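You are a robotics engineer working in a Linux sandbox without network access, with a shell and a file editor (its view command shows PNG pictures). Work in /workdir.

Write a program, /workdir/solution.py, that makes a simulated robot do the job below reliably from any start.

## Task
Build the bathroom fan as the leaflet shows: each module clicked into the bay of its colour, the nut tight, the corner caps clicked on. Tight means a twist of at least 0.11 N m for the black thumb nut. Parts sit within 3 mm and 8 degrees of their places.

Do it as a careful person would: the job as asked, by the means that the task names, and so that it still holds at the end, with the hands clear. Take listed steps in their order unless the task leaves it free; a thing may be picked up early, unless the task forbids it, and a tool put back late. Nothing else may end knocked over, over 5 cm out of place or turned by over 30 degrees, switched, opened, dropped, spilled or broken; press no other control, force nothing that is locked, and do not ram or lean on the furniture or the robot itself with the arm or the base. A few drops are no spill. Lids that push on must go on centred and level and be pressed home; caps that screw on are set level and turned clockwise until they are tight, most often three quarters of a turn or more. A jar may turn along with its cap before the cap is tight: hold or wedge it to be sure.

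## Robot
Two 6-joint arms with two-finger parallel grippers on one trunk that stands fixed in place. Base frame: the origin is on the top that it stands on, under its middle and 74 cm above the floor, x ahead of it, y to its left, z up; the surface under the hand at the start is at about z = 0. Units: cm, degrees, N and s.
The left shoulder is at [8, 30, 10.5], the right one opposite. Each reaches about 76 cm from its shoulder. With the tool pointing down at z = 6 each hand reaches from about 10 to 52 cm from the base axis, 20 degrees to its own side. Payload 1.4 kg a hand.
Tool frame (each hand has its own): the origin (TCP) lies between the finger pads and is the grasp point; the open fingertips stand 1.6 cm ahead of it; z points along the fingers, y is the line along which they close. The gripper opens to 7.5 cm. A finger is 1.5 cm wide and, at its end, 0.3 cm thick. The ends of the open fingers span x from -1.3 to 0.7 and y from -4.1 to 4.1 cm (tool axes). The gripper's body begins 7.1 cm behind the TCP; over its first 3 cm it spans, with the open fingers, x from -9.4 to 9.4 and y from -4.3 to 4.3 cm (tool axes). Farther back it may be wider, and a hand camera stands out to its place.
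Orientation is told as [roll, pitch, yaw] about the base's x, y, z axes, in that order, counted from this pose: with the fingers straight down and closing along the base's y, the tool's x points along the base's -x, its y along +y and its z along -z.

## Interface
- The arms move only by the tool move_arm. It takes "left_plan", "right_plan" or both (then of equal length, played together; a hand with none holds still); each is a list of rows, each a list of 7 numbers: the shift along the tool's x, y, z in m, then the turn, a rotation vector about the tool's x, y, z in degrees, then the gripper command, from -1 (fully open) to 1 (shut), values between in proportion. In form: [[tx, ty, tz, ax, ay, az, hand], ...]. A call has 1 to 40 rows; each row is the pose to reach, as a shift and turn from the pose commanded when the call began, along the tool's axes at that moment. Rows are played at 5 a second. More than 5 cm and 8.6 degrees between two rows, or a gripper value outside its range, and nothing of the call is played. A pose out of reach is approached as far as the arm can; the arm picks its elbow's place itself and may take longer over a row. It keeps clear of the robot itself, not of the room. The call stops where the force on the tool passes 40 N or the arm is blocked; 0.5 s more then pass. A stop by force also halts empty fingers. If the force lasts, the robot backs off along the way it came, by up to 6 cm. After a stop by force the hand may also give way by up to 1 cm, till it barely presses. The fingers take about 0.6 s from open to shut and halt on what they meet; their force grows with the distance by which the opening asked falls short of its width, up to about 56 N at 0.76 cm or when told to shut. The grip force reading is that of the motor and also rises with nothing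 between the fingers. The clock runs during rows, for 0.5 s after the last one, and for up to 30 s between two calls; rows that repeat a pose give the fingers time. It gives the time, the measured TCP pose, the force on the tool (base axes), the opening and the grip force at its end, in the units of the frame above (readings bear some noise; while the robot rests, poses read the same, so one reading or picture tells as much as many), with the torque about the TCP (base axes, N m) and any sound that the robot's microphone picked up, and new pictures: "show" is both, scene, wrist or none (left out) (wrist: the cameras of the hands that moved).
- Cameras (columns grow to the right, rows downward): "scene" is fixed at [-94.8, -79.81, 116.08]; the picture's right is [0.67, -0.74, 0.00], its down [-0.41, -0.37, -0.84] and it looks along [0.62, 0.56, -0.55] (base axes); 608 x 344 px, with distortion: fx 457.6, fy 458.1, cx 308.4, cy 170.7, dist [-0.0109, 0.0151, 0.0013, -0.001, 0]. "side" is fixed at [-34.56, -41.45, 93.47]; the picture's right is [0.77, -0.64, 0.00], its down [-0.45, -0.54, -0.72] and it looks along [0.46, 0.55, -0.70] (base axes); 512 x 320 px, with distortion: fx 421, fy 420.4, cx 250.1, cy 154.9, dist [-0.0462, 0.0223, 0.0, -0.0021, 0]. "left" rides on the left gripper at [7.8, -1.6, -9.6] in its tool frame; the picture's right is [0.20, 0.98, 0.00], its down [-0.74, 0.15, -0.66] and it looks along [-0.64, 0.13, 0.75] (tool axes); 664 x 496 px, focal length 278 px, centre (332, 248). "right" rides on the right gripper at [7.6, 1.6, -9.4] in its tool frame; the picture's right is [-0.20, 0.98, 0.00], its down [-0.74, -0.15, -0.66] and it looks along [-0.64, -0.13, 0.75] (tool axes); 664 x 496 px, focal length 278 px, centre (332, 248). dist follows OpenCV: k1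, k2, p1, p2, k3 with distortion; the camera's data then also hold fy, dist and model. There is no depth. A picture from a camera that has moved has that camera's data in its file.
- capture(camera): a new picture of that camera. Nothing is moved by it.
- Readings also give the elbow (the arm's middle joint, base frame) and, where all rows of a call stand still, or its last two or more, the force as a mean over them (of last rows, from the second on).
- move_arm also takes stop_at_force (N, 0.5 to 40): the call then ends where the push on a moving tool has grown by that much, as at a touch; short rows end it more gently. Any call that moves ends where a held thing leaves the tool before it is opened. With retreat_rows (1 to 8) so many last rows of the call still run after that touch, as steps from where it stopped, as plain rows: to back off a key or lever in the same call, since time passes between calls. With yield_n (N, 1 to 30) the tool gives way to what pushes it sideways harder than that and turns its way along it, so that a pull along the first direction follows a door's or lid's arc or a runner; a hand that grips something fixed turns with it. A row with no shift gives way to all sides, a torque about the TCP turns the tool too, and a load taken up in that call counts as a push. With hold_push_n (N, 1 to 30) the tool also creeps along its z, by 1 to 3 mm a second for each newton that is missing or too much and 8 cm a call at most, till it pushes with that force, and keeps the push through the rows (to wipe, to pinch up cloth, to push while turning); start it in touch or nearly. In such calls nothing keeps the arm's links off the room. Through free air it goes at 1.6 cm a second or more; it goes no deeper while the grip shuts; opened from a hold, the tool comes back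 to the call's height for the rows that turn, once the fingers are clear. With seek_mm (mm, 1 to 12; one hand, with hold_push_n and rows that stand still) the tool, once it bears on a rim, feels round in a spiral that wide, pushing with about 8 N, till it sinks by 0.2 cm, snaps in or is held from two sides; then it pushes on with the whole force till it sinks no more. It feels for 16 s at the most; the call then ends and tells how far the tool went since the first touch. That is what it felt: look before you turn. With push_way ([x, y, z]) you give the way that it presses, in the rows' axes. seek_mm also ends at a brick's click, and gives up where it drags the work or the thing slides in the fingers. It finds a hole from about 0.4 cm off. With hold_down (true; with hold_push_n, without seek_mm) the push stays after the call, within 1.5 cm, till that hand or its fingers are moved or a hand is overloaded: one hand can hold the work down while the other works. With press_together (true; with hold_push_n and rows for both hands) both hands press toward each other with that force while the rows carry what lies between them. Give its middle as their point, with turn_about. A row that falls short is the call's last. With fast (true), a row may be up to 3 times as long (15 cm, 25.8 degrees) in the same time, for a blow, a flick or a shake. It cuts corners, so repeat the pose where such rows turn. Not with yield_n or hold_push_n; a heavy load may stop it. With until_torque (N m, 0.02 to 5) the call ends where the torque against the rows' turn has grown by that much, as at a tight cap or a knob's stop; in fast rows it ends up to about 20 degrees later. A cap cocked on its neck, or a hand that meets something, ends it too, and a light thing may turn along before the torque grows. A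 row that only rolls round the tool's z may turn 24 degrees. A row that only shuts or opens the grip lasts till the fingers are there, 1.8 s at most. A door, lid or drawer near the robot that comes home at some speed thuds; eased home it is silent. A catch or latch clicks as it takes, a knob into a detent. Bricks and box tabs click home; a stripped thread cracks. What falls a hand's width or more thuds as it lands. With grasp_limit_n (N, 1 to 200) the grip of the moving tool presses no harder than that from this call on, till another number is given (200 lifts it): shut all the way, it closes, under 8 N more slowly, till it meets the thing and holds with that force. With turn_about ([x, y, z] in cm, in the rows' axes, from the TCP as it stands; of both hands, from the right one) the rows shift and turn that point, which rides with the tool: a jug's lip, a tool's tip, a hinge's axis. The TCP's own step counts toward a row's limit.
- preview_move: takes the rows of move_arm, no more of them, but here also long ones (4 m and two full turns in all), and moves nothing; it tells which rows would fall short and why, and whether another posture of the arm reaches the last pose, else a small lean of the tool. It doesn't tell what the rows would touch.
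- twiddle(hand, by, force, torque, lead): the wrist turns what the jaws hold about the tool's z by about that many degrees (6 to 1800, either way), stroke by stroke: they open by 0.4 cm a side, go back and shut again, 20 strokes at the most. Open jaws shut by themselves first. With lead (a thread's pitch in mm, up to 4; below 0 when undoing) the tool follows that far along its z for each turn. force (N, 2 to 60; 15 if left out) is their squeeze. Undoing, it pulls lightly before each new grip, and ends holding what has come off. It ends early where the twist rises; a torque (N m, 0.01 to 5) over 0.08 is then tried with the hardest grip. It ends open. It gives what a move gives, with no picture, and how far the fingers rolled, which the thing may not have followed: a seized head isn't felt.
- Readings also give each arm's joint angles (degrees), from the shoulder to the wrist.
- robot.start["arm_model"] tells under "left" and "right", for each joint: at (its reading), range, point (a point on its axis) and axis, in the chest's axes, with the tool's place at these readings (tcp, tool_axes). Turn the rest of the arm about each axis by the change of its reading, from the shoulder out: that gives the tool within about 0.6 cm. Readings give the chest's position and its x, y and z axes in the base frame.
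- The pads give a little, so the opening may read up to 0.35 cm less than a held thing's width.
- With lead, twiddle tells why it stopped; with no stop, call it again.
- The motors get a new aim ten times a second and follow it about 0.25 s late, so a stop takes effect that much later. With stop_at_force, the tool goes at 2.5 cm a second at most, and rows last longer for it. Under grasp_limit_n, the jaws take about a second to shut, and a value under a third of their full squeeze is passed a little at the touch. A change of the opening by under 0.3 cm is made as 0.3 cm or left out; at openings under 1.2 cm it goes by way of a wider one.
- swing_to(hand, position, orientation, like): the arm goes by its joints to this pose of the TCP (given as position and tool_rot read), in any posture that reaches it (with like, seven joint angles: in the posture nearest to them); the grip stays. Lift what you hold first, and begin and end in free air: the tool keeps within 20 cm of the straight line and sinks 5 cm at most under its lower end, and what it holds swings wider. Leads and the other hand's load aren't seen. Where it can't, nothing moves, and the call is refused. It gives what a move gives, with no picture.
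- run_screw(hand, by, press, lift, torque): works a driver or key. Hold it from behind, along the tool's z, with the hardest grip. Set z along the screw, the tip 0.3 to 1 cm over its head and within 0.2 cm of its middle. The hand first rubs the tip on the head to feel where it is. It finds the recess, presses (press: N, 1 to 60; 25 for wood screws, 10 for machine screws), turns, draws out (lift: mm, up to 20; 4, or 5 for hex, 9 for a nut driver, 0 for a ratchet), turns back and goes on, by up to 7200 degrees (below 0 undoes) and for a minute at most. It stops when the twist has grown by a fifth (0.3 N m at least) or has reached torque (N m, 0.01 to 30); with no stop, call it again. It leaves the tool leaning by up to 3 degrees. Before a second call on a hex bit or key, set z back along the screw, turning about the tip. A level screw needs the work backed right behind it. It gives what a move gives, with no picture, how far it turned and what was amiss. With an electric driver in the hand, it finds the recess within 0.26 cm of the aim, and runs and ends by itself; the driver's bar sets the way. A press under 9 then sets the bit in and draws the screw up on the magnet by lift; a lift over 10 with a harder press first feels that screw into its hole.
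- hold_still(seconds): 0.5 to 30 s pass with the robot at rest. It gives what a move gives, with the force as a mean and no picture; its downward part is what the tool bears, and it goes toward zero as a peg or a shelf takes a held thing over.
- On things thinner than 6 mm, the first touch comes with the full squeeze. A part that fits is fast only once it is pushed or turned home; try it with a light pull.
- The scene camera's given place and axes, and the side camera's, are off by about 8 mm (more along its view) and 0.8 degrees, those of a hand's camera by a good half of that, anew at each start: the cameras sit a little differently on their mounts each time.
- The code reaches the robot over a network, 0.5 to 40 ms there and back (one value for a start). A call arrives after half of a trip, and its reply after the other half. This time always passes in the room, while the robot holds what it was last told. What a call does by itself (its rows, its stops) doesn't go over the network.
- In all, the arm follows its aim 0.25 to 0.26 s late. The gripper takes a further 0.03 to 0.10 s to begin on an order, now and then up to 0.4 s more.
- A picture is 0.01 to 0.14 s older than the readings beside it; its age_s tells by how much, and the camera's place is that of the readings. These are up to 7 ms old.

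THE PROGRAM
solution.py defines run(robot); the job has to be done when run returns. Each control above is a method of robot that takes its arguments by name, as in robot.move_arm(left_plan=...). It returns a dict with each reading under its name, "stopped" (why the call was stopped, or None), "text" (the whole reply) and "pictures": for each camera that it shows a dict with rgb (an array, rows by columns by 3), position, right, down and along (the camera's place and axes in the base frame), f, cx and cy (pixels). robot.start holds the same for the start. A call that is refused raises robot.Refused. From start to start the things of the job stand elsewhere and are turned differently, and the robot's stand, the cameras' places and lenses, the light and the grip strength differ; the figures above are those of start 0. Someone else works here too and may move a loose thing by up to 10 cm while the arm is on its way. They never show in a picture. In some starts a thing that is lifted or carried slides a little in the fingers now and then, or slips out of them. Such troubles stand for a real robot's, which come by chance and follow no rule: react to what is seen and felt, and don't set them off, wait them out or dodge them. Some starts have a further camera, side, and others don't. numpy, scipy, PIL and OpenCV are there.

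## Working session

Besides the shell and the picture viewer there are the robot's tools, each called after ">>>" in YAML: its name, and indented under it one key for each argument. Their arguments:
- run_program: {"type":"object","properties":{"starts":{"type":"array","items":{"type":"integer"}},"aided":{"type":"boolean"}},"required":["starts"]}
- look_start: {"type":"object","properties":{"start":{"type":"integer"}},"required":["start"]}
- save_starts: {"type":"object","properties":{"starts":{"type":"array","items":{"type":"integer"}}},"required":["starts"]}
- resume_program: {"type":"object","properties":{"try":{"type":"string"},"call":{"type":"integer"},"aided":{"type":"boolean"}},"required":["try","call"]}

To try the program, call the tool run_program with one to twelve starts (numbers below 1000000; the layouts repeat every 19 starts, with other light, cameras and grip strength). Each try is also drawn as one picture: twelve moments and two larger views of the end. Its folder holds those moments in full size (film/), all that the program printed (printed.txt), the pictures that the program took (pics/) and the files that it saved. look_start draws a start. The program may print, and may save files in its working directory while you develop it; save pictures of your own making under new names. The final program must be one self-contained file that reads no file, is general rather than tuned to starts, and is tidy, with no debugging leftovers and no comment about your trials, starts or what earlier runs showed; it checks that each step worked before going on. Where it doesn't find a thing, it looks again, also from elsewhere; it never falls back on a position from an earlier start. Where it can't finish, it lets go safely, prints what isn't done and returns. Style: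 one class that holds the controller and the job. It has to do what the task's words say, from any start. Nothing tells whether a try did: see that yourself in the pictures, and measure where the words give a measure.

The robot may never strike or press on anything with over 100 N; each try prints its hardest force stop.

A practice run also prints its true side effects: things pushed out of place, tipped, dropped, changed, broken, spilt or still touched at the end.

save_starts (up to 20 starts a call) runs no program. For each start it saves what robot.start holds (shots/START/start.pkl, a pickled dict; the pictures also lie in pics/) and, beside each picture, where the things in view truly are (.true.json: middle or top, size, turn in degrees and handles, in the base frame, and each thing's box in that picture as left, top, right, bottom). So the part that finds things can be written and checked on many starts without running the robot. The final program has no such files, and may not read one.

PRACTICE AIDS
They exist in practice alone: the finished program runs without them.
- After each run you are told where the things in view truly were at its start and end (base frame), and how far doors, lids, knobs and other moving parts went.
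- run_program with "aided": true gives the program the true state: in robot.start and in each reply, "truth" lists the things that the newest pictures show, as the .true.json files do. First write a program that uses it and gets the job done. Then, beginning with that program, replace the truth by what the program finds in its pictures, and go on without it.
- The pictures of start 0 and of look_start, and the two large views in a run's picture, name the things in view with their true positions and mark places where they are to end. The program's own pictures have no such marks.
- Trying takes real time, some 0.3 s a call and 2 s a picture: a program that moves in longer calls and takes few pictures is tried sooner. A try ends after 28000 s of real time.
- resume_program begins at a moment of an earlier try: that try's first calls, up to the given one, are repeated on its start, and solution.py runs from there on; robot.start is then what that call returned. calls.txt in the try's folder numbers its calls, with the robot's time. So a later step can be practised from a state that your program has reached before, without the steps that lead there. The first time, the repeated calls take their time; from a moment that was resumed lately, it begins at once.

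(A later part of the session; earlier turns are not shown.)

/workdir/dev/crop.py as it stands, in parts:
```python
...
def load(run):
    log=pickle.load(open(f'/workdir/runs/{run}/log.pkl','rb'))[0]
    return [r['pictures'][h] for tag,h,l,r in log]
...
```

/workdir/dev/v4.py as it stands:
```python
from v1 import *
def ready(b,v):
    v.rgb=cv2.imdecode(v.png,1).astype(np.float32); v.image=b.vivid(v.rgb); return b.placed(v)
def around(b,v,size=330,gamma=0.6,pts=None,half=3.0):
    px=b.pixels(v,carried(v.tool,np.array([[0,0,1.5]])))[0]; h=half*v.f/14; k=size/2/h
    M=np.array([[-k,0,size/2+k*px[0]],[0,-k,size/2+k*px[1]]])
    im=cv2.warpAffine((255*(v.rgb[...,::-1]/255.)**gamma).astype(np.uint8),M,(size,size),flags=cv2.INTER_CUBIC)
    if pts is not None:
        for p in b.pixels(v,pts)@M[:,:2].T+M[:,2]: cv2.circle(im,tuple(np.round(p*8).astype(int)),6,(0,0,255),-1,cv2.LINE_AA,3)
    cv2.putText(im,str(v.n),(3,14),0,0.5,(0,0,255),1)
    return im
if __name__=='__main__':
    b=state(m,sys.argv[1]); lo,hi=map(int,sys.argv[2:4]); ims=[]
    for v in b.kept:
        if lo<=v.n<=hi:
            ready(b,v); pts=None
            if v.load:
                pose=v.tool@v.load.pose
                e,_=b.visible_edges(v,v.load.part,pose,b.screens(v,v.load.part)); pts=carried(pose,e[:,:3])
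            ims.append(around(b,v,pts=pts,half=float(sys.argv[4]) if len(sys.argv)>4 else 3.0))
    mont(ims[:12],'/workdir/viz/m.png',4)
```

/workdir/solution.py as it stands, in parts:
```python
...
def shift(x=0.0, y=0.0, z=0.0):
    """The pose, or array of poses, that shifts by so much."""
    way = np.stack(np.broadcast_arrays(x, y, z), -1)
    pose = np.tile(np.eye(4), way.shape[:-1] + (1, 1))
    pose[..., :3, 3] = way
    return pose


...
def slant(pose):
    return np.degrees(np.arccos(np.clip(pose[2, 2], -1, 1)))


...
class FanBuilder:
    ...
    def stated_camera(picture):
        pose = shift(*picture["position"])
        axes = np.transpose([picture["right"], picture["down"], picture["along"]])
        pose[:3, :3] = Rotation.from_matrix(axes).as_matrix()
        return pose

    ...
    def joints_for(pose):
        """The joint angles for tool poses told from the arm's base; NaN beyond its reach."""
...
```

>>> run_program:
  starts: [192,193,194,195,196,197,198,199,200,201,202,203]

```text
start 192: the program ran to its end; ended at 1177 s after 617 calls; force stops 0; side effects: none; picture: runs/049_start192/film.png
truly, at the start (base frame, cm): fan motor middle [15.8, 53.5, 3.6], turned -52.0 degrees; grey impeller middle [31.3, 62.2, 1.2], turned 151.0 degrees; fan grille middle [31.7, 46.1, 1.9], turned -92.0 degrees; green timer module middle [12.1, 13.5, 0.9], turned -39.0 degrees; orange terminal block middle [22.6, -14.6, 0.9], turned 123.0 degrees; black capacitor middle [28.3, 8.7, 0.9], turned 29.0 degrees; blue damp sensor middle [37.8, -8.2, 0.9], turned -156.0 degrees; black thumb nut middle [20.9, 0.3, 0.7], turned 5.0 degrees; grey corner cap middle [41.8, 23.7, 0.7], turned 30.0 degrees; grey corner cap middle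 [33.7, 13.4, 0.7], turned -75.0 degrees; grey corner cap middle [12.3, 26.0, 0.7], turned -25.0 degrees; grey corner cap middle [37.7, 11.3, 0.7], turned -82.0 degrees; fan carton middle [52.0, -27.0, 8.5], turned -99.0 degrees; fan housing middle [26.5, 25.0, 5.9], turned -90.0 degrees; leaflet middle [56.8, 24.8, 13.3], turned -87.0 degrees
truly, at the end (base frame, cm): fan motor middle [26.5, 24.9, 5.4], turned -92.0 degrees; grey impeller middle [26.6, 24.8, 6.7], turned 118.0 degrees; fan grille middle [26.5, 24.9, 9.5], turned 180.0 degrees; orange terminal block middle [20.3, 25.0, 8.3], turned 90.0 degrees; black capacitor middle [26.5, 31.1, 8.3], turned 90.0 degrees; blue damp sensor middle [26.5, 18.8, 8.3], turned -91.0 degrees; grey corner cap middle [19.9, 31.6, 10.5], turned 117.0 degrees; grey corner cap middle [19.9, 18.4, 10.5], turned -166.0 degrees; grey corner cap middle [33.1, 31.5, 10.5], turned -176.0 degrees; grey corner cap middle [33.1, 18.3, 10.5], turned 8.0 degrees; fan carton middle [52.0, -27.0, 8.5], turned -99.0 degrees; fan housing middle [26.5, 25.0, 5.9], turned -90.0 degrees
The fan is built.

start 193: the program ran to its end; ended at 1201 s after 629 calls; force stops 0; side effects: none; picture: runs/049_start193/film.png
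truly, at the start (base frame, cm): fan motor middle [24.5, 44.2, 3.6], turned 64.0 degrees; grey impeller middle [23.3, 57.9, 1.2], turned 55.0 degrees; fan grille middle [40.6, 49.0, 1.9], turned -6.0 degrees; green timer module middle [23.8, 8.9, 0.9], turned 21.0 degrees; orange terminal block middle [38.2, 4.2, 0.9], turned 93.0 degrees; black capacitor middle [42.5, 18.5, 0.9], turned -95.0 degrees; blue damp sensor middle [21.4, 1.0, 0.9], turned 27.0 degrees; black thumb nut middle [37.1, 11.7, 0.7], turned 70.0 degrees; grey corner cap middle [39.8, -12.5, 0.7], turned 24.0 degrees; grey corner cap middle [38.7, 22.6, 0.7], turned 89.0 degrees; grey corner cap middle [36.4, -8.7, 0.7], turned 159.0 degrees; grey corner cap middle [27.3, -6.8, 0.7], turned 41.0 degrees; fan carton middle [52.0, -26.9, 8.5], turned -99.0 degrees; fan housing middle [26.5, 25.0, 5.9], turned -90.0 degrees; leaflet middle [62.0, 27.1, 13.3], turned -90.0 degrees
truly, at the end (base frame, cm): grey impeller middle [26.3, 25.1, 6.7], turned -9.0 degrees; fan grille middle [26.5, 25.1, 9.5], turned -90.0 degrees; green timer module middle [32.6, 25.1, 8.3], turned -91.0 degrees; black capacitor middle [26.4, 31.2, 8.3], turned 90.0 degrees; blue damp sensor middle [26.4, 18.9, 8.3], turned 90.0 degrees; grey corner cap middle [33.0, 18.5, 10.5], turned 84.0 degrees; grey corner cap middle [19.8, 18.5, 10.5], turned -136.0 degrees; grey corner cap middle [33.0, 31.7, 10.5], turned 96.0 degrees; fan carton middle [52.0, -26.9, 8.5], turned -99.0 degrees; fan housing middle [26.4, 25.1, 5.9], turned -90.0 degrees
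Setback: the nut part isn't where it was
Setback: the cap part isn't where it was
The fan is built.

start 194: the program ran to its end; ended at 1339 s after 682 calls; force stops 0; side effects: none; picture: runs/049_start194/film.png
truly, at the start (base frame, cm): fan motor middle [26.0, 62.7, 3.6], turned 150.0 degrees; grey impeller middle [14.8, 56.6, 1.2], turned -118.0 degrees; fan grille middle [37.6, 46.5, 1.9], turned 48.0 degrees; green timer module middle [13.4, 21.5, 0.9], turned 39.0 degrees; orange terminal block middle [13.5, -13.2, 0.9], turned 91.0 degrees; black capacitor middle [14.9, 12.2, 0.9], turned -15.0 degrees; blue damp sensor middle [6.0, 10.8, 0.9], turned 47.0 degrees; black thumb nut middle [22.9, 11.7, 0.7], turned 54.0 degrees; grey corner cap middle [44.5, 23.6, 0.7], turned 56.0 degrees; grey corner cap middle [39.8, 26.8, 0.7], turned 14.0 degrees; grey corner cap middle [35.9, 8.6, 0.7], turned 48.0 degrees; grey corner cap middle [29.4, 2.6, 0.7], turned 77.0 degrees; fan carton middle [52.0, -27.0, 8.5], turned -99.0 degrees; fan housing middle [26.5, 25.0, 5.9], turned -90.0 degrees; leaflet middle [61.2, 23.3, 13.3], turned -89.0 degrees
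truly, at the end (base frame, cm): fan motor middle [26.5, 25.0, 5.4], turned 88.0 degrees; grey impeller middle [26.6, 24.9, 6.7], turned 148.0 degrees; fan grille middle [26.6, 25.0, 9.5], turned 0.0 degrees; green timer module middle [32.7, 25.0, 8.3], turned 90.0 degrees; blue damp sensor middle [26.5, 18.8, 8.3], turned 90.0 degrees; grey corner cap middle [33.1, 31.6, 10.5], turned 176.0 degrees; grey corner cap middle [33.1, 18.4, 10.5], turned -137.0 degrees; grey corner cap middle [19.9, 18.3, 10.5], turned 47.0 degrees; fan carton middle [52.0, -27.0, 8.5], turned -99.0 degrees; fan housing middle [26.5, 25.0, 5.9], turned -90.0 degrees
The fan is built.

start 195: the program ran to its end; ended at 1215 s after 620 calls; force stops 0; side effects: none; picture: runs/049_start195/film.png
truly, at the start (base frame, cm): fan motor middle [41.9, 17.9, 3.6], turned -4.0 degrees; grey impeller middle [58.2, 11.9, 1.2], turned 118.0 degrees; fan grille middle [57.7, -9.8, 1.9], turned 106.0 degrees; green timer module middle [21.4, 14.5, 0.9], turned 44.0 degrees; orange terminal block middle [29.8, -16.4, 0.9], turned -96.0 degrees; black capacitor middle [48.3, 5.0, 0.9], turned 67.0 degrees; blue damp sensor middle [4.5, 12.6, 0.9], turned -131.0 degrees; black thumb nut middle [11.8, 11.8, 0.7], turned 9.0 degrees; grey corner cap middle [4.3, -8.2, 0.7], turned -164.0 degrees; grey corner cap middle [40.2, -9.0, 0.7], turned 107.0 degrees; grey corner cap middle [21.6, 1.4, 0.7], turned -103.0 degrees; grey corner cap middle [16.2, 24.3, 0.7], turned -117.0 degrees; leaflet middle [37.3, -34.8, 13.3], turned -178.0 degrees; fan housing middle [35.0, 3.5, 5.9], turned 180.0 degrees
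truly, at the end (base frame, cm): fan motor middle [35.0, 3.4, 5.4], turned -2.0 degrees; grey impeller middle [35.0, 3.4, 6.7], turned 126.0 degrees; fan grille middle [34.9, 3.4, 9.5], turned -180.0 degrees; green timer module middle [35.0, -2.7, 8.3], turned 0.0 degrees; orange terminal block middle [35.0, 9.6, 8.3], turned 2.0 degrees; black capacitor middle [41.1, 3.5, 8.3], turned -180.0 degrees; blue damp sensor middle [28.8, 3.4, 8.3], turned 180.0 degrees; black thumb nut middle [35.0, 3.4, 8.6], turned 11.0 degrees; grey corner cap middle [41.6, -3.1, 10.5], turned -51.0 degrees; grey corner cap middle [28.4, -3.2, 10.5], turned 108.0 degrees; grey corner cap middle [41.6, 10.1, 10.5], turned -42.0 degrees; grey corner cap middle [28.4, 10.0, 10.5], turned -112.0 degrees; leaflet middle [37.3, -34.8, 13.3], turned -178.0 degrees; fan housing middle [35.0, 3.5, 5.9], turned -180.0 degrees
The fan is built.

start 196: the program ran to its end; ended at 1236 s after 642 calls; force stops 0; side effects: none; picture: runs/049_start196/film.png
truly, at the start (base frame, cm): fan motor middle [47.3, 57.0, 3.6], turned 3.0 degrees; grey impeller middle [13.0, 69.6, 1.2], turned 15.0 degrees; fan grille middle [31.4, 45.9, 1.9], turned -108.0 degrees; green timer module middle [27.2, 4.3, 0.9], turned 170.0 degrees; orange terminal block middle [40.2, -2.4, 0.9], turned -52.0 degrees; black capacitor middle [18.6, 2.9, 0.9], turned 69.0 degrees; blue damp sensor middle [28.9, -10.1, 0.9], turned -138.0 degrees; black thumb nut middle [23.0, 8.9, 0.7], turned -37.0 degrees; grey corner cap middle [33.5, 4.6, 0.7], turned 16.0 degrees; grey corner cap middle [40.1, 12.6, 0.7], turned -71.0 degrees; grey corner cap middle [33.3, -3.7, 0.7], turned -104.0 degrees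; grey corner cap middle [13.8, 7.8, 0.7], turned -6.0 degrees; fan carton middle [52.0, -27.0, 8.5], turned -99.0 degrees; fan housing middle [26.5, 25.0, 5.9], turned -90.0 degrees; leaflet middle [57.2, 15.4, 13.3], turned -90.0 degrees
truly, at the end (base frame, cm): grey impeller middle [26.5, 25.1, 6.7], turned -80.0 degrees; fan grille middle [26.5, 24.9, 9.5], turned 180.0 degrees; green timer module middle [32.7, 25.0, 8.3], turned 89.0 degrees; black capacitor middle [26.5, 31.1, 8.3], turned 90.0 degrees; grey corner cap middle [19.9, 18.4, 10.5], turned 18.0 degrees; grey corner cap middle [19.9, 31.6, 10.5], turned 48.0 degrees; grey corner cap middle [33.1, 18.4, 10.5], turned -75.0 degrees; grey corner cap middle [33.1, 31.6, 10.5], turned 114.0 degrees; fan carton middle [52.0, -27.0, 8.5], turned -99.0 degrees; fan housing middle [26.5, 25.0, 5.9], turned -90.0 degrees
Setback: the motor part isn't held as it should be
Setback: the nut part isn't where it was
The fan is built.

start 197: the program ran to its end; ended at 1104 s after 598 calls; force stops 0; side effects: none; picture: runs/049_start197/film.png
truly, at the start (base frame, cm): fan motor middle [35.2, 63.9, 3.6], turned -55.0 degrees; grey impeller middle [14.5, 46.1, 1.2], turned -47.0 degrees; fan grille middle [36.1, 49.4, 1.9], turned -84.0 degrees; green timer module middle [37.9, 1.4, 0.9], turned 71.0 degrees; orange terminal block middle [43.2, 32.0, 0.9], turned -102.0 degrees; black capacitor middle [20.8, 4.0, 0.9], turned -171.0 degrees; blue damp sensor middle [24.0, 10.1, 0.9], turned -104.0 degrees; black thumb nut middle [28.4, 3.2, 0.7], turned 28.0 degrees; grey corner cap middle [38.7, -4.2, 0.7], turned 158.0 degrees; grey corner cap middle [34.7, 37.5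, 0.7], turned 168.0 degrees; grey corner cap middle [34.0, -1.2, 0.7], turned 93.0 degrees; grey corner cap middle [25.2, -5.8, 0.7], turned 129.0 degrees; fan carton middle [52.0, -27.0, 8.5], turned -99.0 degrees; fan housing middle [26.5, 25.0, 5.9], turned -90.0 degrees; leaflet middle [57.3, 36.7, 13.3], turned -87.0 degrees
truly, at the end (base frame, cm): fan motor middle [26.5, 25.0, 5.4], turned -92.0 degrees; grey impeller middle [26.6, 25.1, 6.7], turned -140.0 degrees; fan grille middle [26.6, 24.9, 9.5], turned 180.0 degrees; green timer module middle [32.6, 25.0, 8.3], turned 90.0 degrees; black capacitor middle [26.5, 31.1, 8.3], turned -90.0 degrees; grey corner cap middle [19.9, 18.4, 10.5], turned 98.0 degrees; grey corner cap middle [33.1, 31.6, 10.5], turned 138.0 degrees; grey corner cap middle [19.9, 31.6, 10.5], turned 152.0 degrees; grey corner cap middle [33.1, 18.4, 10.5], turned 159.0 degrees; fan carton middle [52.0, -27.0, 8.5], turned -99.0 degrees; fan housing middle [26.5, 25.0, 5.9], turned -90.0 degrees
The fan is built.

start 198: the program ran to its end; ended at 1273 s after 635 calls; force stops 0; side effects: none; picture: runs/049_start198/film.png
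truly, at the start (base frame, cm): fan motor middle [15.5, 53.2, 3.6], turned 58.0 degrees; grey impeller middle [22.5, 66.1, 1.2], turned -78.0 degrees; fan grille middle [33.5, 46.5, 1.9], turned -90.0 degrees; green timer module middle [42.2, 30.1, 0.9], turned 152.0 degrees; orange terminal block middle [42.7, 16.1, 0.9], turned -64.0 degrees; black capacitor middle [25.3, 8.0, 0.9], turned 14.0 degrees; blue damp sensor middle [35.0, 9.6, 0.9], turned 173.0 degrees; black thumb nut middle [42.0, 10.0, 0.7], turned -92.0 degrees; grey corner cap middle [40.8, -1.5, 0.7], turned -143.0 degrees; grey corner cap middle [45.2, -1.3, 0.7], turned 90.0 degrees; grey corner cap middle [2.4, 13.4, 0.7], turned -78.0 degrees; grey corner cap middle [28.0, -4.1, 0.7], turned 32.0 degrees; fan carton middle [52.0, -27.0, 8.5], turned -99.0 degrees; fan housing middle [26.5, 25.0, 5.9], turned -90.0 degrees; leaflet middle [56.5, 24.6, 13.3], turned -92.0 degrees
truly, at the end (base frame, cm): grey impeller middle [26.6, 25.1, 6.7], turned -174.0 degrees; fan grille middle [26.6, 25.0, 9.5], turned 180.0 degrees; green timer module middle [32.7, 25.0, 8.3], turned 90.0 degrees; black capacitor middle [26.5, 31.1, 8.3], turned 90.0 degrees; grey corner cap middle [33.1, 18.4, 10.5], turned -143.0 degrees; grey corner cap middle [33.2, 31.6, 10.5], turned 179.0 degrees; grey corner cap middle [19.9, 18.4, 10.5], turned -49.0 degrees; fan carton middle [52.0, -27.0, 8.5], turned -99.0 degrees; fan housing middle [26.5, 25.0, 5.9], turned -90.0 degrees
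The fan is built.

start 199: the program ran to its end; ended at 1566 s after 801 calls; force stops 0; side effects: none; picture: runs/049_start199/film.png
truly, at the start (base frame, cm): fan motor middle [53.2, -36.2, 3.6], turned 152.0 degrees; grey impeller middle [55.3, -62.8, 1.2], turned 67.0 degrees; fan grille middle [33.2, -52.5, 1.9], turned -43.0 degrees; green timer module middle [20.8, -13.2, 0.9], turned 178.0 degrees; orange terminal block middle [39.0, -17.7, 0.9], turned 36.0 degrees; black capacitor middle [33.0, -16.5, 0.9], turned -42.0 degrees; blue damp sensor middle [12.4, -20.8, 0.9], turned 22.0 degrees; black thumb nut middle [12.4, -34.4, 0.7], turned -91.0 degrees; grey corner cap middle [26.3, -14.8, 0.7], turned -145.0 degrees; grey corner cap middle [14.8, -15.0, 0.7], turned 142.0 degrees; grey corner cap middle [24.4, -9.1, 0.7], turned -22.0 degrees; grey corner cap middle [29.5, -6.7, 0.7], turned 128.0 degrees; leaflet middle [1.3, -53.2, 13.3], turned 134.0 degrees; fan housing middle [27.2, -29.3, 5.9], turned 135.0 degrees
truly, at the end (base frame, cm): fan motor middle [27.2, -29.4, 5.4], turned 133.0 degrees; grey impeller middle [27.3, -29.4, 6.7], turned 141.0 degrees; fan grille middle [27.3, -29.3, 9.5], turned -45.0 degrees; green timer module middle [22.9, -33.7, 8.3], turned 136.0 degrees; orange terminal block middle [31.6, -25.0, 8.3], turned -44.0 degrees; black capacitor middle [31.6, -33.7, 8.3], turned -44.0 degrees; blue damp sensor middle [22.9, -25.0, 8.3], turned -45.0 degrees; black thumb nut middle [27.2, -29.4, 8.6], turned 18.0 degrees; grey corner cap middle [27.2, -20.1, 10.5], turned -131.0 degrees; grey corner cap middle [27.2, -38.7, 10.5], turned 67.0 degrees; grey corner cap middle [17.9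, -29.4, 10.5], turned -98.0 degrees; grey corner cap middle [36.6, -29.4, 10.5], turned 83.0 degrees; leaflet middle [1.3, -53.2, 13.3], turned 134.0 degrees; fan housing middle [27.2, -29.4, 5.9], turned 135.0 degrees
Setback: the arm was stopped on its way
Setback: the fingers didn't get hold of the motor part
Setback: the fingers didn't get hold of the motor part
Setback: the fingers didn't get hold of the motor part
Setback: the fingers didn't get hold of the motor part
Setback: the fingers didn't get hold of the motor part
Setback: the fingers didn't get hold of the motor part
Setback: the fingers didn't get hold of the motor part
The fan is built.

start 200: the program ran to its end; ended at 1220 s after 640 calls; force stops 0; side effects: none; picture: runs/049_start200/film.png
truly, at the start (base frame, cm): fan motor middle [40.5, 26.4, 3.6], turned 70.0 degrees; grey impeller middle [12.8, 59.6, 1.2], turned 46.0 degrees; fan grille middle [32.7, 46.1, 1.9], turned -119.0 degrees; green timer module middle [39.3, 16.7, 0.9], turned 51.0 degrees; orange terminal block middle [38.3, -0.9, 0.9], turned 36.0 degrees; black capacitor middle [29.2, 9.8, 0.9], turned -111.0 degrees; blue damp sensor middle [20.2, 5.6, 0.9], turned -122.0 degrees; black thumb nut middle [35.7, 11.6, 0.7], turned -165.0 degrees; grey corner cap middle [11.0, 4.5, 0.7], turned 154.0 degrees; grey corner cap middle [19.9, -14.5, 0.7], turned 101.0 degrees; grey corner cap middle [43.5, -10.2, 0.7], turned 68.0 degrees; grey corner cap middle [48.1, 6.0, 0.7], turned 162.0 degrees; fan carton middle [52.0, -27.0, 8.5], turned -99.0 degrees; fan housing middle [26.5, 25.0, 5.9], turned -90.0 degrees; leaflet middle [62.0, 34.1, 13.3], turned -88.0 degrees
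truly, at the end (base frame, cm): fan motor middle [26.5, 25.0, 5.4], turned -92.0 degrees; grey impeller middle [26.4, 25.0, 6.7], turned -43.0 degrees; fan grille middle [26.5, 24.9, 9.5], turned 180.0 degrees; green timer module middle [32.6, 24.9, 8.3], turned -92.0 degrees; orange terminal block middle [20.3, 25.0, 8.3], turned 89.0 degrees; black capacitor middle [26.5, 31.1, 8.3], turned -90.0 degrees; blue damp sensor middle [26.5, 18.8, 8.3], turned -90.0 degrees; black thumb nut middle [26.5, 25.0, 8.6], turned -156.0 degrees; grey corner cap middle [33.1, 31.5, 10.5], turned -143.0 degrees; grey corner cap middle [33.1, 18.3, 10.5], turned 99.0 degrees; grey corner cap middle [19.9, 18.4, 10.5], turned 162.0 degrees; fan carton middle [52.2, -27.9, 8.5], turned -98.0 degrees; fan housing middle [26.5, 25.0, 5.9], turned -90.0 degrees
The fan is built.

start 201: the program ran to its end; ended at 1745 s after 743 calls; force stops 0; side effects: none; picture: runs/049_start201/film.png
truly, at the start (base frame, cm): fan motor middle [44.3, 19.3, 3.6], turned 59.0 degrees; grey impeller middle [51.2, 16.6, 1.2], turned -158.0 degrees; fan grille middle [58.8, -4.8, 1.9], turned -170.0 degrees; green timer module middle [37.4, 16.4, 0.9], turned -43.0 degrees; orange terminal block middle [8.0, -2.8, 0.9], turned -108.0 degrees; black capacitor middle [30.8, -10.1, 0.9], turned 7.0 degrees; blue damp sensor middle [1.9, 9.3, 0.9], turned 100.0 degrees; black thumb nut middle [23.6, 21.2, 0.7], turned 52.0 degrees; grey corner cap middle [41.4, -11.0, 0.7], turned 165.0 degrees; grey corner cap middle [16.9, -17.2, 0.7], turned 131.0 degrees; grey corner cap middle [25.5, -13.1, 0.7], turned 65.0 degrees; grey corner cap middle [15.8, 19.8, 0.7],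 turned 139.0 degrees; fan housing middle [35.0, 3.5, 5.9], turned -180.0 degrees
truly, at the end (base frame, cm): fan motor middle [35.0, 3.4, 5.4], turned -2.0 degrees; grey impeller middle [35.0, 3.5, 6.7], turned -160.0 degrees; fan grille middle [33.4, 4.0, 11.0], turned -168.0 degrees; orange terminal block middle [35.0, 9.6, 8.3], turned 180.0 degrees; grey corner cap middle [41.4, -11.0, 0.7], turned 165.0 degrees; grey corner cap middle [16.9, -17.2, 0.7], turned 131.0 degrees; grey corner cap middle [25.5, -13.1, 0.7], turned 65.0 degrees; grey corner cap middle [15.8, 19.8, 0.7], turned 139.0 degrees; fan housing middle [35.0, 3.4, 5.9], turned -180.0 degrees
Setback: the arm was stopped on its way
Stopped: the grille part wasn't found
Not done: grille, cap, cap, cap, cap

start 202: the program ran to its end; ended at 1152 s after 607 calls; force stops 0; side effects: none; picture: runs/049_start202/film.png
truly, at the start (base frame, cm): fan motor middle [2.7, 43.3, 3.6], turned 60.0 degrees; grey impeller middle [21.3, 65.5, 1.2], turned -146.0 degrees; fan grille middle [33.5, 47.1, 1.9], turned -91.0 degrees; green timer module middle [27.9, 3.3, 0.9], turned -4.0 degrees; orange terminal block middle [29.6, -2.6, 0.9], turned -132.0 degrees; black capacitor middle [40.7, 28.9, 0.9], turned 172.0 degrees; blue damp sensor middle [28.9, 7.8, 0.9], turned -152.0 degrees; black thumb nut middle [40.3, 22.5, 0.7], turned 67.0 degrees; grey corner cap middle [36.6, 11.5, 0.7], turned 163.0 degrees; grey corner cap middle [39.3, 4.9, 0.7], turned -27.0 degrees; grey corner cap middle [21.1, -3.3, 0.7], turned 113.0 degrees; grey corner cap middle [35.7, -2.0, 0.7], turned 62.0 degrees; fan carton middle [52.2, -26.8, 8.5], turned -99.0 degrees; fan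 housing middle [26.5, 25.0, 5.9], turned -90.0 degrees; leaflet middle [57.4, 26.8, 13.3], turned -85.0 degrees
truly, at the end (base frame, cm): fan motor middle [26.5, 24.9, 5.4], turned -92.0 degrees; grey impeller middle [26.6, 24.9, 6.7], turned 119.0 degrees; fan grille middle [26.5, 24.9, 9.5], turned 180.0 degrees; green timer module middle [32.6, 24.9, 8.3], turned -90.0 degrees; orange terminal block middle [20.3, 24.9, 8.2], turned -90.0 degrees; black capacitor middle [26.5, 31.1, 8.3], turned -89.0 degrees; blue damp sensor middle [26.5, 18.8, 8.3], turned -90.0 degrees; black thumb nut middle [26.5, 24.9, 8.6], turned 133.0 degrees; grey corner cap middle [19.9, 18.3, 10.5], turned 133.0 degrees; grey corner cap middle [33.1, 18.3, 10.5], turned 4.0 degrees; grey corner cap middle [33.1, 31.5, 10.5], turned 143.0 degrees; grey corner cap middle [19.9, 31.5, 10.5], turned 122.0 degrees; fan housing middle [26.5, 24.9, 5.9], turned -90.0 degrees; fan carton middle [52.2, -26.8, 8.5], turned -99.0 degrees
The fan is built.

start 203: the program ran to its end; ended at 1270 s after 664 calls; force stops 0; side effects: none; picture: runs/049_start203/film.png
truly, at the start (base frame, cm): fan motor middle [17.6, 46.6, 3.6], turned 41.0 degrees; grey impeller middle [30.9, 64.9, 1.2], turned 89.0 degrees; fan grille middle [34.6, 47.9, 1.9], turned 81.0 degrees; green timer module middle [17.4, -9.5, 0.9], turned 92.0 degrees; orange terminal block middle [23.4, 10.9, 0.9], turned 4.0 degrees; black capacitor middle [40.2, 23.4, 0.9], turned 162.0 degrees; blue damp sensor middle [35.9, 7.5, 0.9], turned -141.0 degrees; black thumb nut middle [7.3, 13.7, 0.7], turned -77.0 degrees; grey corner cap middle [28.9, 10.9, 0.7], turned 83.0 degrees; grey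 corner cap middle [39.0, -16.4, 0.7], turned 92.0 degrees; grey corner cap middle [11.7, -2.9, 0.7], turned 74.0 degrees; grey corner cap middle [21.6, 5.9, 0.7], turned 178.0 degrees; fan carton middle [52.1, -26.9, 8.5], turned -99.0 degrees; fan housing middle [26.5, 25.0, 5.9], turned -90.0 degrees; leaflet middle [61.8, 12.9, 13.3], turned -90.0 degrees
truly, at the end (base frame, cm): fan motor middle [26.5, 24.9, 5.4], turned -92.0 degrees; grey impeller middle [26.4, 24.9, 6.7], turned 22.0 degrees; fan grille middle [26.5, 24.9, 9.5], turned 0.0 degrees; green timer module middle [32.7, 25.0, 8.3], turned 91.0 degrees; orange terminal block middle [20.4, 24.9, 8.3], turned -89.0 degrees; black capacitor middle [26.5, 31.1, 8.3], turned 91.0 degrees; blue damp sensor middle [26.5, 18.8, 8.3], turned -90.0 degrees; grey corner cap middle [19.9, 18.3, 10.5], turned 82.0 degrees; grey corner cap middle [33.1, 31.6, 10.5], turned -170.0 degrees; grey corner cap middle [33.1, 18.4, 10.5], turned 136.0 degrees; fan carton middle [52.1, -26.9, 8.5], turned -99.0 degrees; fan housing middle [26.5, 25.0, 5.9], turned -90.0 degrees
Setback: the cap part isn't where it was
The fan is built.
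```

View /workdir/runs/049_start201/film.png

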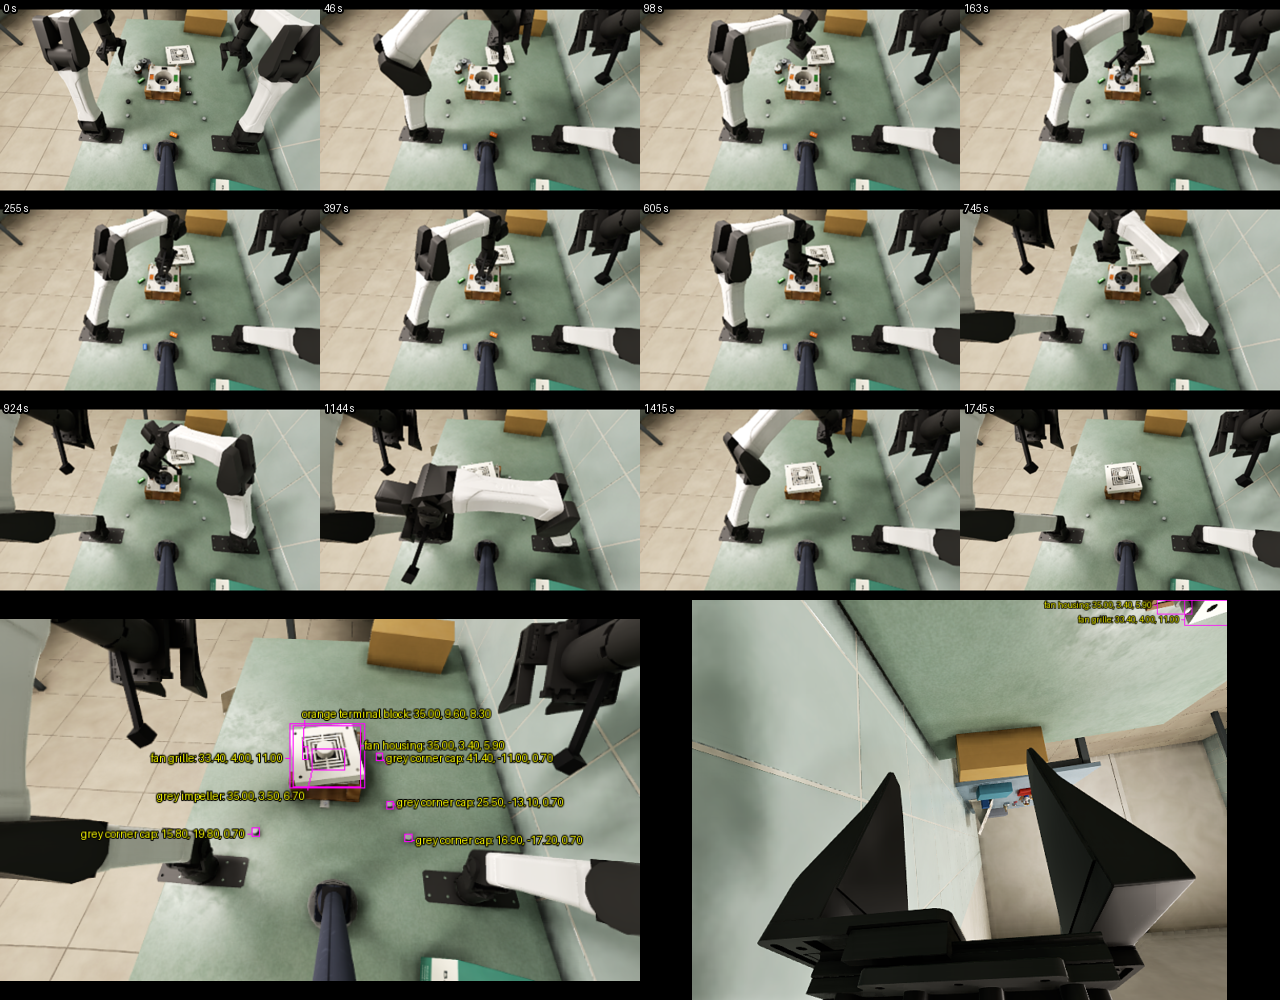

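```bash
cd /workdir; ls runs/049_start201 runs/049_start201/film; ls runs/049_start201/pics | grep png | tail -90 | tr '\n' ' '; grep -v "move_arm$\|preview_move$" runs/049_start201/calls.txt | tail; grep -v "move_arm$\|preview_move$" runs/049_start199/calls.txt | tail; grep -v "move_arm$\|preview_move$" runs/049_start200/calls.txt | tail
```

```text
runs/049_start201:
calls.txt
film
film.png
pics
printed.txt
solution.py

runs/049_start201/film:
00_0s.png
01_46s.png
02_98s.png
03_163s.png
04_255s.png
05_397s.png
06_605s.png
07_745s.png
08_924s.png
09_1144s.png
10_1415s.png
11_1745s.png
566_left.png 570_left.png 571_left.png 572_left.png 584_left.png 587_left.png 588_left.png 589_left.png 591_left.png 593_left.png 597_left.png 600_left.png 602_left.png 604_left.png 606_left.png 608_left.png 611_left.png 614_left.png 617_left.png 619_left.png 621_left.png 625_left.png 631_right.png 635_right.png 637_right.png 639_right.png 641_right.png 643_right.png 645_right.png 647_right.png 650_right.png 653_right.png 655_right.png 659_right.png 661_right.png 663_right.png 667_right.png 669_right.png 674_left.png 676_left.png 678_left.png 680_left.png 682_left.png 684_left.png 686_left.png 689_left.png 693_left.png 695_left.png 697_left.png 701_left.png 703_left.png 707_left.png 709_left.png 713_left.png 715_left.png 717_left.png 719_left.png 722_left.png 725_left.png 727_left.png 729_left.png 735_right.png 739_right.png 742_right.png 744_right.png 746_right.png 749_right.png 753_left.png 755_left.png 757_left.png 759_left.png 761_left.png 764_left.png 766_left.png 769_left.png 773_left.png 776_left.png 778_left.png 780_left.png 782_left.png 786_left.png 788_left.png 790_left.png 792_left.png 795_left.png 797_left.png 800_left.png 803_left.png 805_left.png 807_left.png 1 1.4 s swing_to
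4 4.1 s swing_to
7 6.1 s capture
8 6.2 s capture
499 931.6 s swing_to
538 1016.1 s swing_to
1 1.2 s swing_to
4 5.4 s swing_to
7 10.6 s capture
8 10.8 s capture
54 132.3 s swing_to
1 1.4 s swing_to
4 5.9 s swing_to
7 7.9 s capture
8 8.0 s capture
```

```bash
cd /workdir; sed -n 485,545p runs/049_start201/calls.txt | tr '\n' ';'; echo; ls runs/049_start201/pics | grep png | tr '\n' ' ' | cut -c1-2600; cat dev/pic.py
```

```text
485 887.9 s move_arm;486 891.2 s move_arm;487 892.4 s move_arm;488 895.3 s move_arm;489 898.5 s move_arm;490 901.5 s move_arm;491 904.6 s move_arm;492 908.0 s move_arm;493 911.0 s move_arm;494 915.3 s move_arm;495 919.5 s move_arm;496 923.6 s move_arm;497 929.5 s move_arm;498 930.9 s move_arm;499 931.6 s swing_to;500 933.1 s move_arm;501 933.2 s preview_move;502 936.8 s move_arm;503 936.8 s preview_move;504 939.6 s move_arm;505 940.9 s move_arm;506 941.8 s move_arm;507 944.4 s move_arm;508 945.6 s move_arm;509 947.0 s move_arm;510 947.2 s preview_move;511 951.5 s move_arm;512 954.1 s move_arm;513 957.2 s move_arm;514 958.4 s move_arm;515 961.3 s move_arm;516 964.5 s move_arm;517 967.6 s move_arm;518 971.0 s move_arm;519 973.7 s move_arm;520 977.4 s move_arm;521 981.0 s move_arm;522 984.5 s move_arm;523 989.0 s move_arm;524 990.5 s move_arm;525 992.1 s move_arm;526 993.3 s move_arm;527 993.4 s preview_move;528 997.1 s move_arm;529 998.6 s move_arm;530 999.9 s move_arm;531 1002.6 s move_arm;532 1005.5 s move_arm;533 1008.6 s move_arm;534 1010.0 s move_arm;535 1011.3 s move_arm;536 1012.1 s preview_move;537 1015.4 s move_arm;538 1016.1 s swing_to;539 1020.1 s move_arm;540 1020.2 s preview_move;541 1023.5 s move_arm;542 1027.1 s preview_move;543 1029.2 s move_arm;544 1032.4 s preview_move;545 1034.7 s move_arm;
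000_left.png 000_right.png 000_scene.png 000_side.png 008_scene.png 009_side.png 011_left.png 015_left.png 018_left.png 023_left.png 026_left.png 029_left.png 031_left.png 034_left.png 037_left.png 040_left.png 046_left.png 049_left.png 053_left.png 058_left.png 062_left.png 065_left.png 067_left.png 069_left.png 070_left.png 080_left.png 084_left.png 085_left.png 086_left.png 089_left.png 091_left.png 092_left.png 094_left.png 106_left.png 109_left.png 111_left.png 113_left.png 115_left.png 120_left.png 121_left.png 133_left.png 162_left.png 191_left.png 219_left.png 247_left.png 275_left.png 302_left.png 330_left.png 357_left.png 385_left.png 412_left.png 439_left.png 461_right.png 464_right.png 466_right.png 468_right.png 470_right.png 472_right.png 477_right.png 480_right.png 482_right.png 484_right.png 488_right.png 489_right.png 490_right.png 491_right.png 503_right.png 506_right.png 507_right.png 509_right.png 511_right.png 516_right.png 517_right.png 518_right.png 519_right.png 529_right.png 532_right.png 534_right.png 536_right.png 538_right.png 542_right.png 543_right.png 544_right.png 545_right.png 559_left.png 562_left.png 564_left.png 566_left.png 570_left.png 571_left.png 572_left.png 584_left.png 587_left.png 588_left.png 589_left.png 591_left.png 593_left.png 597_left.png 600_left.png 602_left.png 604_left.png 606_left.png 608_left.png 611_left.png 614_left.png 617_left.png 619_left.png 621_left.png 625_left.png 631_right.png 635_right.png 637_right.png 639_right.png 641_right.png 643_right.png 645_right.png 647_right.png 650_right.png 653_right.png 655_right.png 659_right.png 661_right.png 663_right.png 667_right.png 669_right.png 674_left.png 676_left.png 678_left.png 680_left.png 682_left.png 684_left.png 686_left.png 689_left.png 693_left.png 695_left.png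 697_left.png 701_left.png 703_left.png 707_left.png 709_left.png 713_left.png 715_left.png 717_left.png 719_left.png 722_left.png 725_left.png 727_left.png 729_left.png 735_right.png 739_right.png 742_right.png 744_right.png 746_right.png 749_right.png 753_left.png 755_left.png 757_left.png 759_left.png 761_left.png 764_left.png 766_left.png 769_left.png 773_left.png 776_left.png 778_left.png 780_left.png 782_left.png 786_left.png 788_left.png 790_left.png 792_left.png 795_left.png 797_left.png 800_left.png 803_left.png 805_left.png 807_left.png 
"""pic.py RUN:n,n RUN:n [scale] -> viz/m.png"""
from v4 import *
ims=[]; sc=0.7
for a in sys.argv[1:]:
    if ':' not in a: sc=float(a); continue
    run,ns=a.split(':'); ns=list(map(int,ns.split(',')))
    b=state(m,run)
    for v in b.kept:
        if v.n in ns:
            im=cv2.imdecode(v.png,1)[...,::-1].copy(); im=im[::-1,::-1].copy(); cv2.putText(im,str(v.n),(5,20),0,0.7,(0,0,255),2); ims.append(cv2.resize(im,None,fx=sc,fy=sc))
    del b
mont(ims[:9],'/workdir/viz/m.png',3)
```

```bash
cd /workdir; cat > dev/pp.py <<'EOF'
"""pp.py RUN n,n,.. [scale] [cols] -> viz/m.png (from the run's pics/ folder)"""
import sys,glob,cv2,numpy as np
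run=sys.argv[1]; sc=float(sys.argv[3]) if len(sys.argv)>3 else 0.6; cols=int(sys.argv[4]) if len(sys.argv)>4 else 3
ims=[]
for n in map(int,sys.argv[2].split(',')):
    for f in glob.glob(f'/workdir/runs/{run}/pics/{n:03d}_*.png'):
        im=cv2.imread(f)
        if 'left' in f or 'right' in f: im=im[::-1,::-1].copy()
        im=cv2.resize(im,(664,496)); cv2.putText(im,str(n),(5,24),0,0.9,(0,0,255),2); ims.append(cv2.resize(im,None,fx=sc,fy=sc,interpolation=cv2.INTER_AREA))
while len(ims)%cols: ims.append(0*ims[0])
cv2.imwrite('/workdir/viz/m.png',np.vstack([np.hstack(ims[i:i+cols]) for i in range(0,len(ims),cols)]))
EOF
python3 dev/pp.py 049_start201 571,572,584,587,588,589,591,593,597; sed -n 545,562p runs/049_start201/calls.txt | tr '\n' ';'; cat runs/049_start201/pics/591_left.json
```

```text
545 1034.7 s move_arm;546 1037.9 s preview_move;547 1041.2 s move_arm;548 1044.9 s preview_move;549 1048.2 s move_arm;550 1051.6 s preview_move;551 1054.7 s move_arm;552 1058.5 s preview_move;553 1062.4 s move_arm;554 1065.3 s move_arm;555 1070.5 s preview_move;556 1075.0 s move_arm;557 1078.4 s move_arm;558 1082.9 s preview_move;559 1090.6 s move_arm;560 1094.6 s preview_move;561 1101.5 s move_arm;562 1104.9 s preview_move;{"position": [48.93, 3.44, 8.08], "right": [0.6465, 0.7564, -0.0992], "down": [0.1666, -0.013, 0.986], "along": [0.7446, -0.654, -0.1344], "f": 278.4, "cx": 332.0, "cy": 248.0, "age_s": 0.041}
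```

View /workdir/viz/m.png

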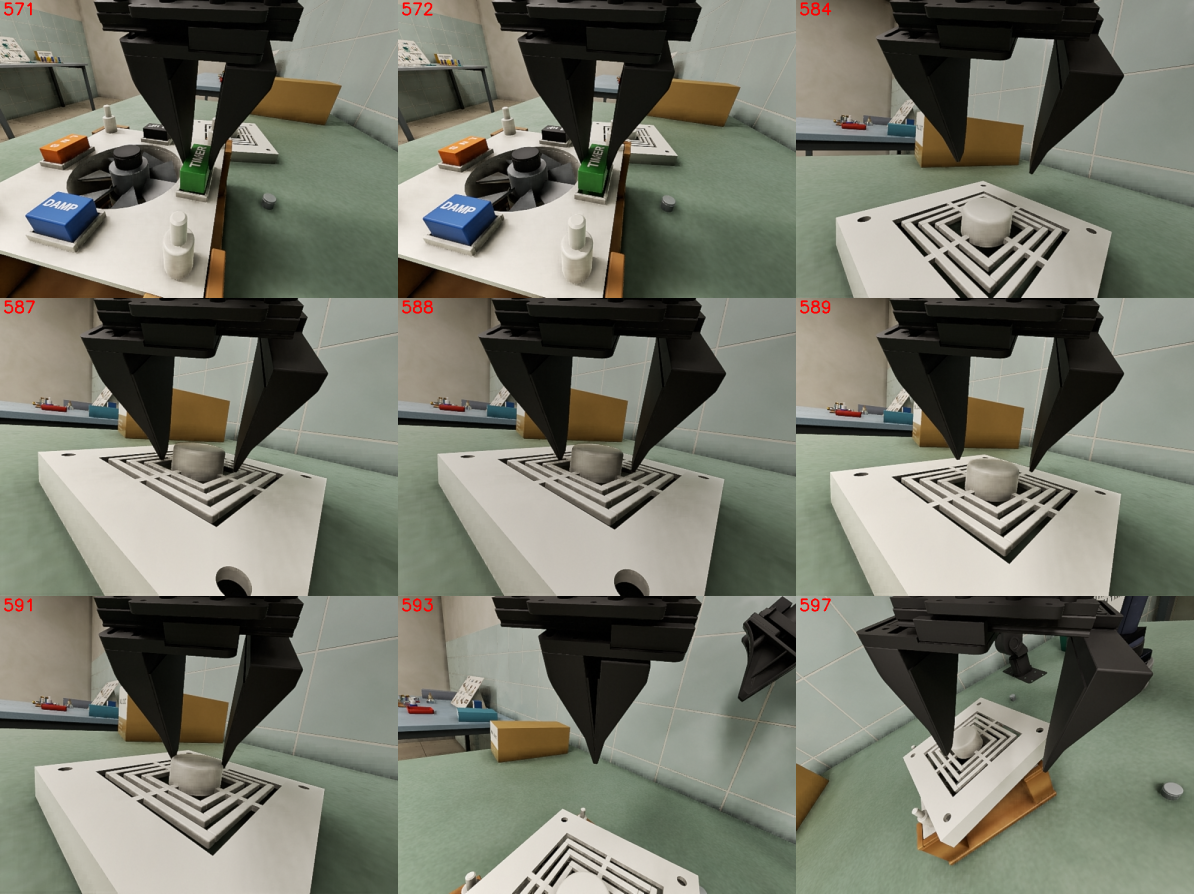

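```bash
cd /workdir; cat > dev/pj.py <<'EOF'
"""pj.py RUN lo hi: tool poses and joints from the pictures' json"""
import sys,glob,json,numpy as np
sys.path.insert(0,'/workdir/runs/'+sys.argv[1])
import solution as m
np.set_printoptions(precision=2,suppress=True,linewidth=200)
B=m.FanBuilder
mount={'left':([7.8,-1.6,-9.6],[0.20,0.98,0],[-0.74,0.15,-0.66],[-0.64,0.13,0.75]),'right':([7.6,1.6,-9.4],[-0.2,0.98,0],[-0.74,-0.15,-0.66],[-0.64,-0.13,0.75])}
for f in sorted(glob.glob(f'/workdir/runs/{sys.argv[1]}/pics/*.json')):
    n,a=f.split('/')[-1][:-5].split('_')[:2]
    if a in mount and int(sys.argv[2])<=int(n)<=int(sys.argv[3]):
        p,r,d,al=mount[a]; M=B.stated_camera(dict(position=p,right=r,down=d,along=al))
        T=B.stated_camera(json.load(open(f)))@np.linalg.inv(M)
        base=m.shift(8,30 if a=='left' else -30,10.5)
        print(n,a,T[:3,3],'tilt %.0f'%(180-m.slant(T)),B.joints_for(np.linalg.inv(base)@T).round(0))
EOF
python3 dev/pj.py 049_start201 580 597; python3 dev/pj.py 049_start199 40 130; cat runs/049_start201/calls.txt | sed -n 518,540p | tr '\n' ';'
```

```text
584 left [58.25 -4.78  9.51] tilt 44 [-33.  51.  46.  39.  -8. -12.]
587 left [58.46 -4.9   4.67] tilt 42 [-33.  55.  49.  35.  -9. -13.]
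588 left [58.37 -4.93  4.79] tilt 42 [-33.  55.  49.  36.  -9. -13.]
589 left [58.6  -5.21  5.97] tilt 43 [-33.  55.  47.  36.  -9. -13.]
591 left [58.17 -4.7   6.1 ] tilt 41 [-33.  54.  47.  38.  -9. -13.]
593 left [35.94  2.84 23.55] tilt 35 [-42.   8.  74.  64. -10. -14.]
597 left [30.99 14.18 17.04] tilt 24 [-46. -19. 114.  61.   5. -82.]
041 right [ 20.09 -39.76  11.09] tilt 4 [-50. -25. 127.  74.  -2. -55.]
045 right [-12.71 -20.57  21.25] tilt 19 [ 140.  -26.  109.   80.    6. -103.]
048 right [19.3   9.43 19.54] tilt 31 [ 74.  11.  79.  60. -10. -43.]
051 right [ 9.75 13.29 22.72] tilt 27 [86. 29. 44. 80.  6. 11.]
054 right [ 43.17 -12.96  17.8 ] tilt 21 [ 18.  24.  64.  77.  16. -12.]
057 right [ 39.07 -57.93  17.72] tilt 24 [-38.  27.  60.  76. -17. -30.]
061 right [ 53.07 -36.54   9.81] tilt 12 [-9. 42. 52. 73.  0. -8.]
065 right [ 52.75 -36.24   4.17] tilt 11 [-9. 42. 65. 62.  1. -6.]
066 right [ 52.69 -36.32   4.16] tilt 11 [-9. 42. 65. 62.  1. -6.]
068 right [ 52.82 -36.58   4.39] tilt 12 [-9. 42. 65. 62.  1. -6.]
070 right [ 52.8  -36.54   7.49] tilt 12 [-9. 41. 59. 68.  1. -6.]
072 right [ 52.78 -36.41  19.54] tilt 27 [-9. 29. 54. 71.  1. -6.]
077 right [ 39.73 -36.19  18.42] tilt 12 [-9. 10. 79. 81.  6. 45.]
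082 right [ 58.04 -30.79  10.68] tilt 12 [  -9.   44.   51.   79.   10. -114.]
086 right [ 58.17 -31.16   3.67] tilt 12 [ -10.   46.   64.   65.   11. -112.]
093 right [ 51.27 -26.91  16.42] tilt 23 [ -1.  18.  77.  62.  -2. -68.]
096 right [ 58.29 -30.62  10.55] tilt 10 [  -7.   43.   52.   77.    6. -112.]
100 right [ 58.17 -30.97   3.67] tilt 7 [  -8.   48.   59.   70.    6. -112.]
101 right [ 58.22 -30.88   3.93] tilt 7 [  -8.   48.   59.   70.    6. -112.]
102 right [ 58.1  -30.84   3.37] tilt 7 [  -8.   48.   59.   69.    6. -112.]
110 right [ 53.37 -30.54  23.7 ] tilt 29 [-13.  26.  56.  78.  20. -87.]
114 right [ 58.43 -31.1   10.79] tilt 11 [  -8.   43.   51.   77.    7. -112.]
117 right [ 58.29 -30.77   3.39] tilt 7 [  -8.   49.   58.   70.    6. -111.]
125 right [ 47.34 -31.37  18.13] tilt 18 [-11.  25.  62.  80.  13. -31.]
129 right [ 58.64 -31.13  10.99] tilt 10 [  -8.   45.   48.   79.    6. -111.]
518 971.0 s move_arm;519 973.7 s move_arm;520 977.4 s move_arm;521 981.0 s move_arm;522 984.5 s move_arm;523 989.0 s move_arm;524 990.5 s move_arm;525 992.1 s move_arm;526 993.3 s move_arm;527 993.4 s preview_move;528 997.1 s move_arm;529 998.6 s move_arm;530 999.9 s move_arm;531 1002.6 s move_arm;532 1005.5 s move_arm;533 1008.6 s move_arm;534 1010.0 s move_arm;535 1011.3 s move_arm;536 1012.1 s preview_move;537 1015.4 s move_arm;538 1016.1 s swing_to;539 1020.1 s move_arm;540 1020.2 s preview_move;
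```

```bash
cd /workdir; python3 dev/pj.py 049_start199 130 260 | cut -c1-80; python3 dev/pp.py 049_start199 68,70,72,82,86,93,96,100,102
```

```text
132 right [ 58.45 -30.87   3.14] tilt 7 [  -8.   50.   56.   71.    6. -110.]
134 right [ 58.53 -31.04   3.47] tilt 7 [  -8.   49.   57.   70.    6. -112.]
141 right [ 48.11 -27.34  20.02] tilt 22 [-10.  19.  71.  79.  20. -87.]
146 right [ 57.96 -31.95  10.73] tilt 29 [-6. 43. 50. 70. 24. 64.]
150 right [ 57.7  -31.62   3.29] tilt 27 [-6. 47. 58. 63. 25. 65.]
151 right [ 58.1  -31.9    3.87] tilt 27 [-6. 48. 57. 63. 24. 65.]
152 right [ 57.82 -31.79   3.07] tilt 27 [-6. 48. 57. 63. 25. 65.]
160 right [ 49.6  -27.88  16.95] tilt 26 [ 4. 18. 75. 61.  2. 17.]
165 right [ 58.11 -30.88  10.85] tilt 10 [  -8.   43.   52.   77.    6. -111.]
168 right [ 58.28 -31.21   3.11] tilt 7 [  -8.   50.   57.   71.    6. -109.]
169 right [ 58.3  -31.     3.17] tilt 7 [  -8.   49.   58.   70.    6. -111.]
171 right [ 58.23 -31.02   3.79] tilt 7 [  -8.   49.   57.   71.    6. -109.]
178 right [ 48.4  -21.95  16.05] tilt 17 [ 11.  20.  72.  77. -13. -98.]
182 right [ 57.4  -31.55  10.59] tilt 31 [ -16.   40.   65.   67.   30. -103.]
185 right [ 57.66 -31.6    4.28] tilt 32 [ -16.   43.   76.   53.   31. -103.]
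186 right [ 57.89 -31.79   3.94] tilt 32 [ -16.   44.   74.   54.   31. -103.]
191 right [ 49.29 -23.22  13.2 ] tilt 7 [  3.  30.  65.  78.   1. -71.]
196 right [ 57.6  -31.33  10.48] tilt 28 [-5. 44. 48. 73. 24. 65.]
199 right [ 57.29 -31.73   2.8 ] tilt 27 [-6. 47. 60. 63. 25. 67.]
200 right [ 57.36 -31.75   3.02] tilt 27 [-6. 47. 60. 63. 25. 67.]
202 right [ 57.38 -31.7    3.72] tilt 27 [-6. 46. 60. 63. 25. 67.]
204 right [ 57.35 -31.69   6.74] tilt 27 [-6. 46. 53. 70. 25. 67.]
206 right [13.85 -0.99  5.92] tilt 26 [ 77.  -7. 127.  34.   3.   2.]
215 right [ 12.53 -11.34  18.39] tilt 11 [ 72. -16. 104.  82.   5.  -3.]
221 left [ 28.39 -16.15  18.41] tilt 28 [-73.  38.  46.  70.   9. -57.]
223 left [ 24.66 -16.33  18.18] tilt 22 [-80.  39.  45.  79.  14. -88.]
227 left [ 29.8  -10.5   17.67] tilt 28 [-50.  35.  54.  75. -22.  52.]
229 left [ 22.31 -16.45  29.28] tilt 41 [-73.  31.  31.  78.  15.  60.]
231 left [ 18.09 -16.63  17.02] tilt 30 [-80.  23.  70.  64.  20. 107.]
233 left [ 17.93 -25.01  17.67] tilt 32 [-74.  47.  34.  68.  -6.  74.]
235 left [28.76 -9.51 20.8 ] tilt 27 [-49.  27.  60.  78. -22.  86.]
240 left [15.26 -0.26  9.44] tilt 40 [-68. -12. 128.  31. -22. -25.]
243 left [14.96 -0.57  2.53] tilt 40 [-69.  -5. 139.  14. -23. -27.]
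244 left [14.98 -0.49  2.79] tilt 40 [-69.  -7. 140.  13. -21. -24.]
246 left [14.61  0.36  4.57] tilt 38 [-69.  -9. 136.  21. -21. -24.]
250 left [15.22  0.54  5.9 ] tilt 36 [-52.  21. 109.  65. -34.  68.]
258 left [ 9.98  9.08 18.75] tilt 22 [-89. -18. 104.  80.  17.  51.]
```

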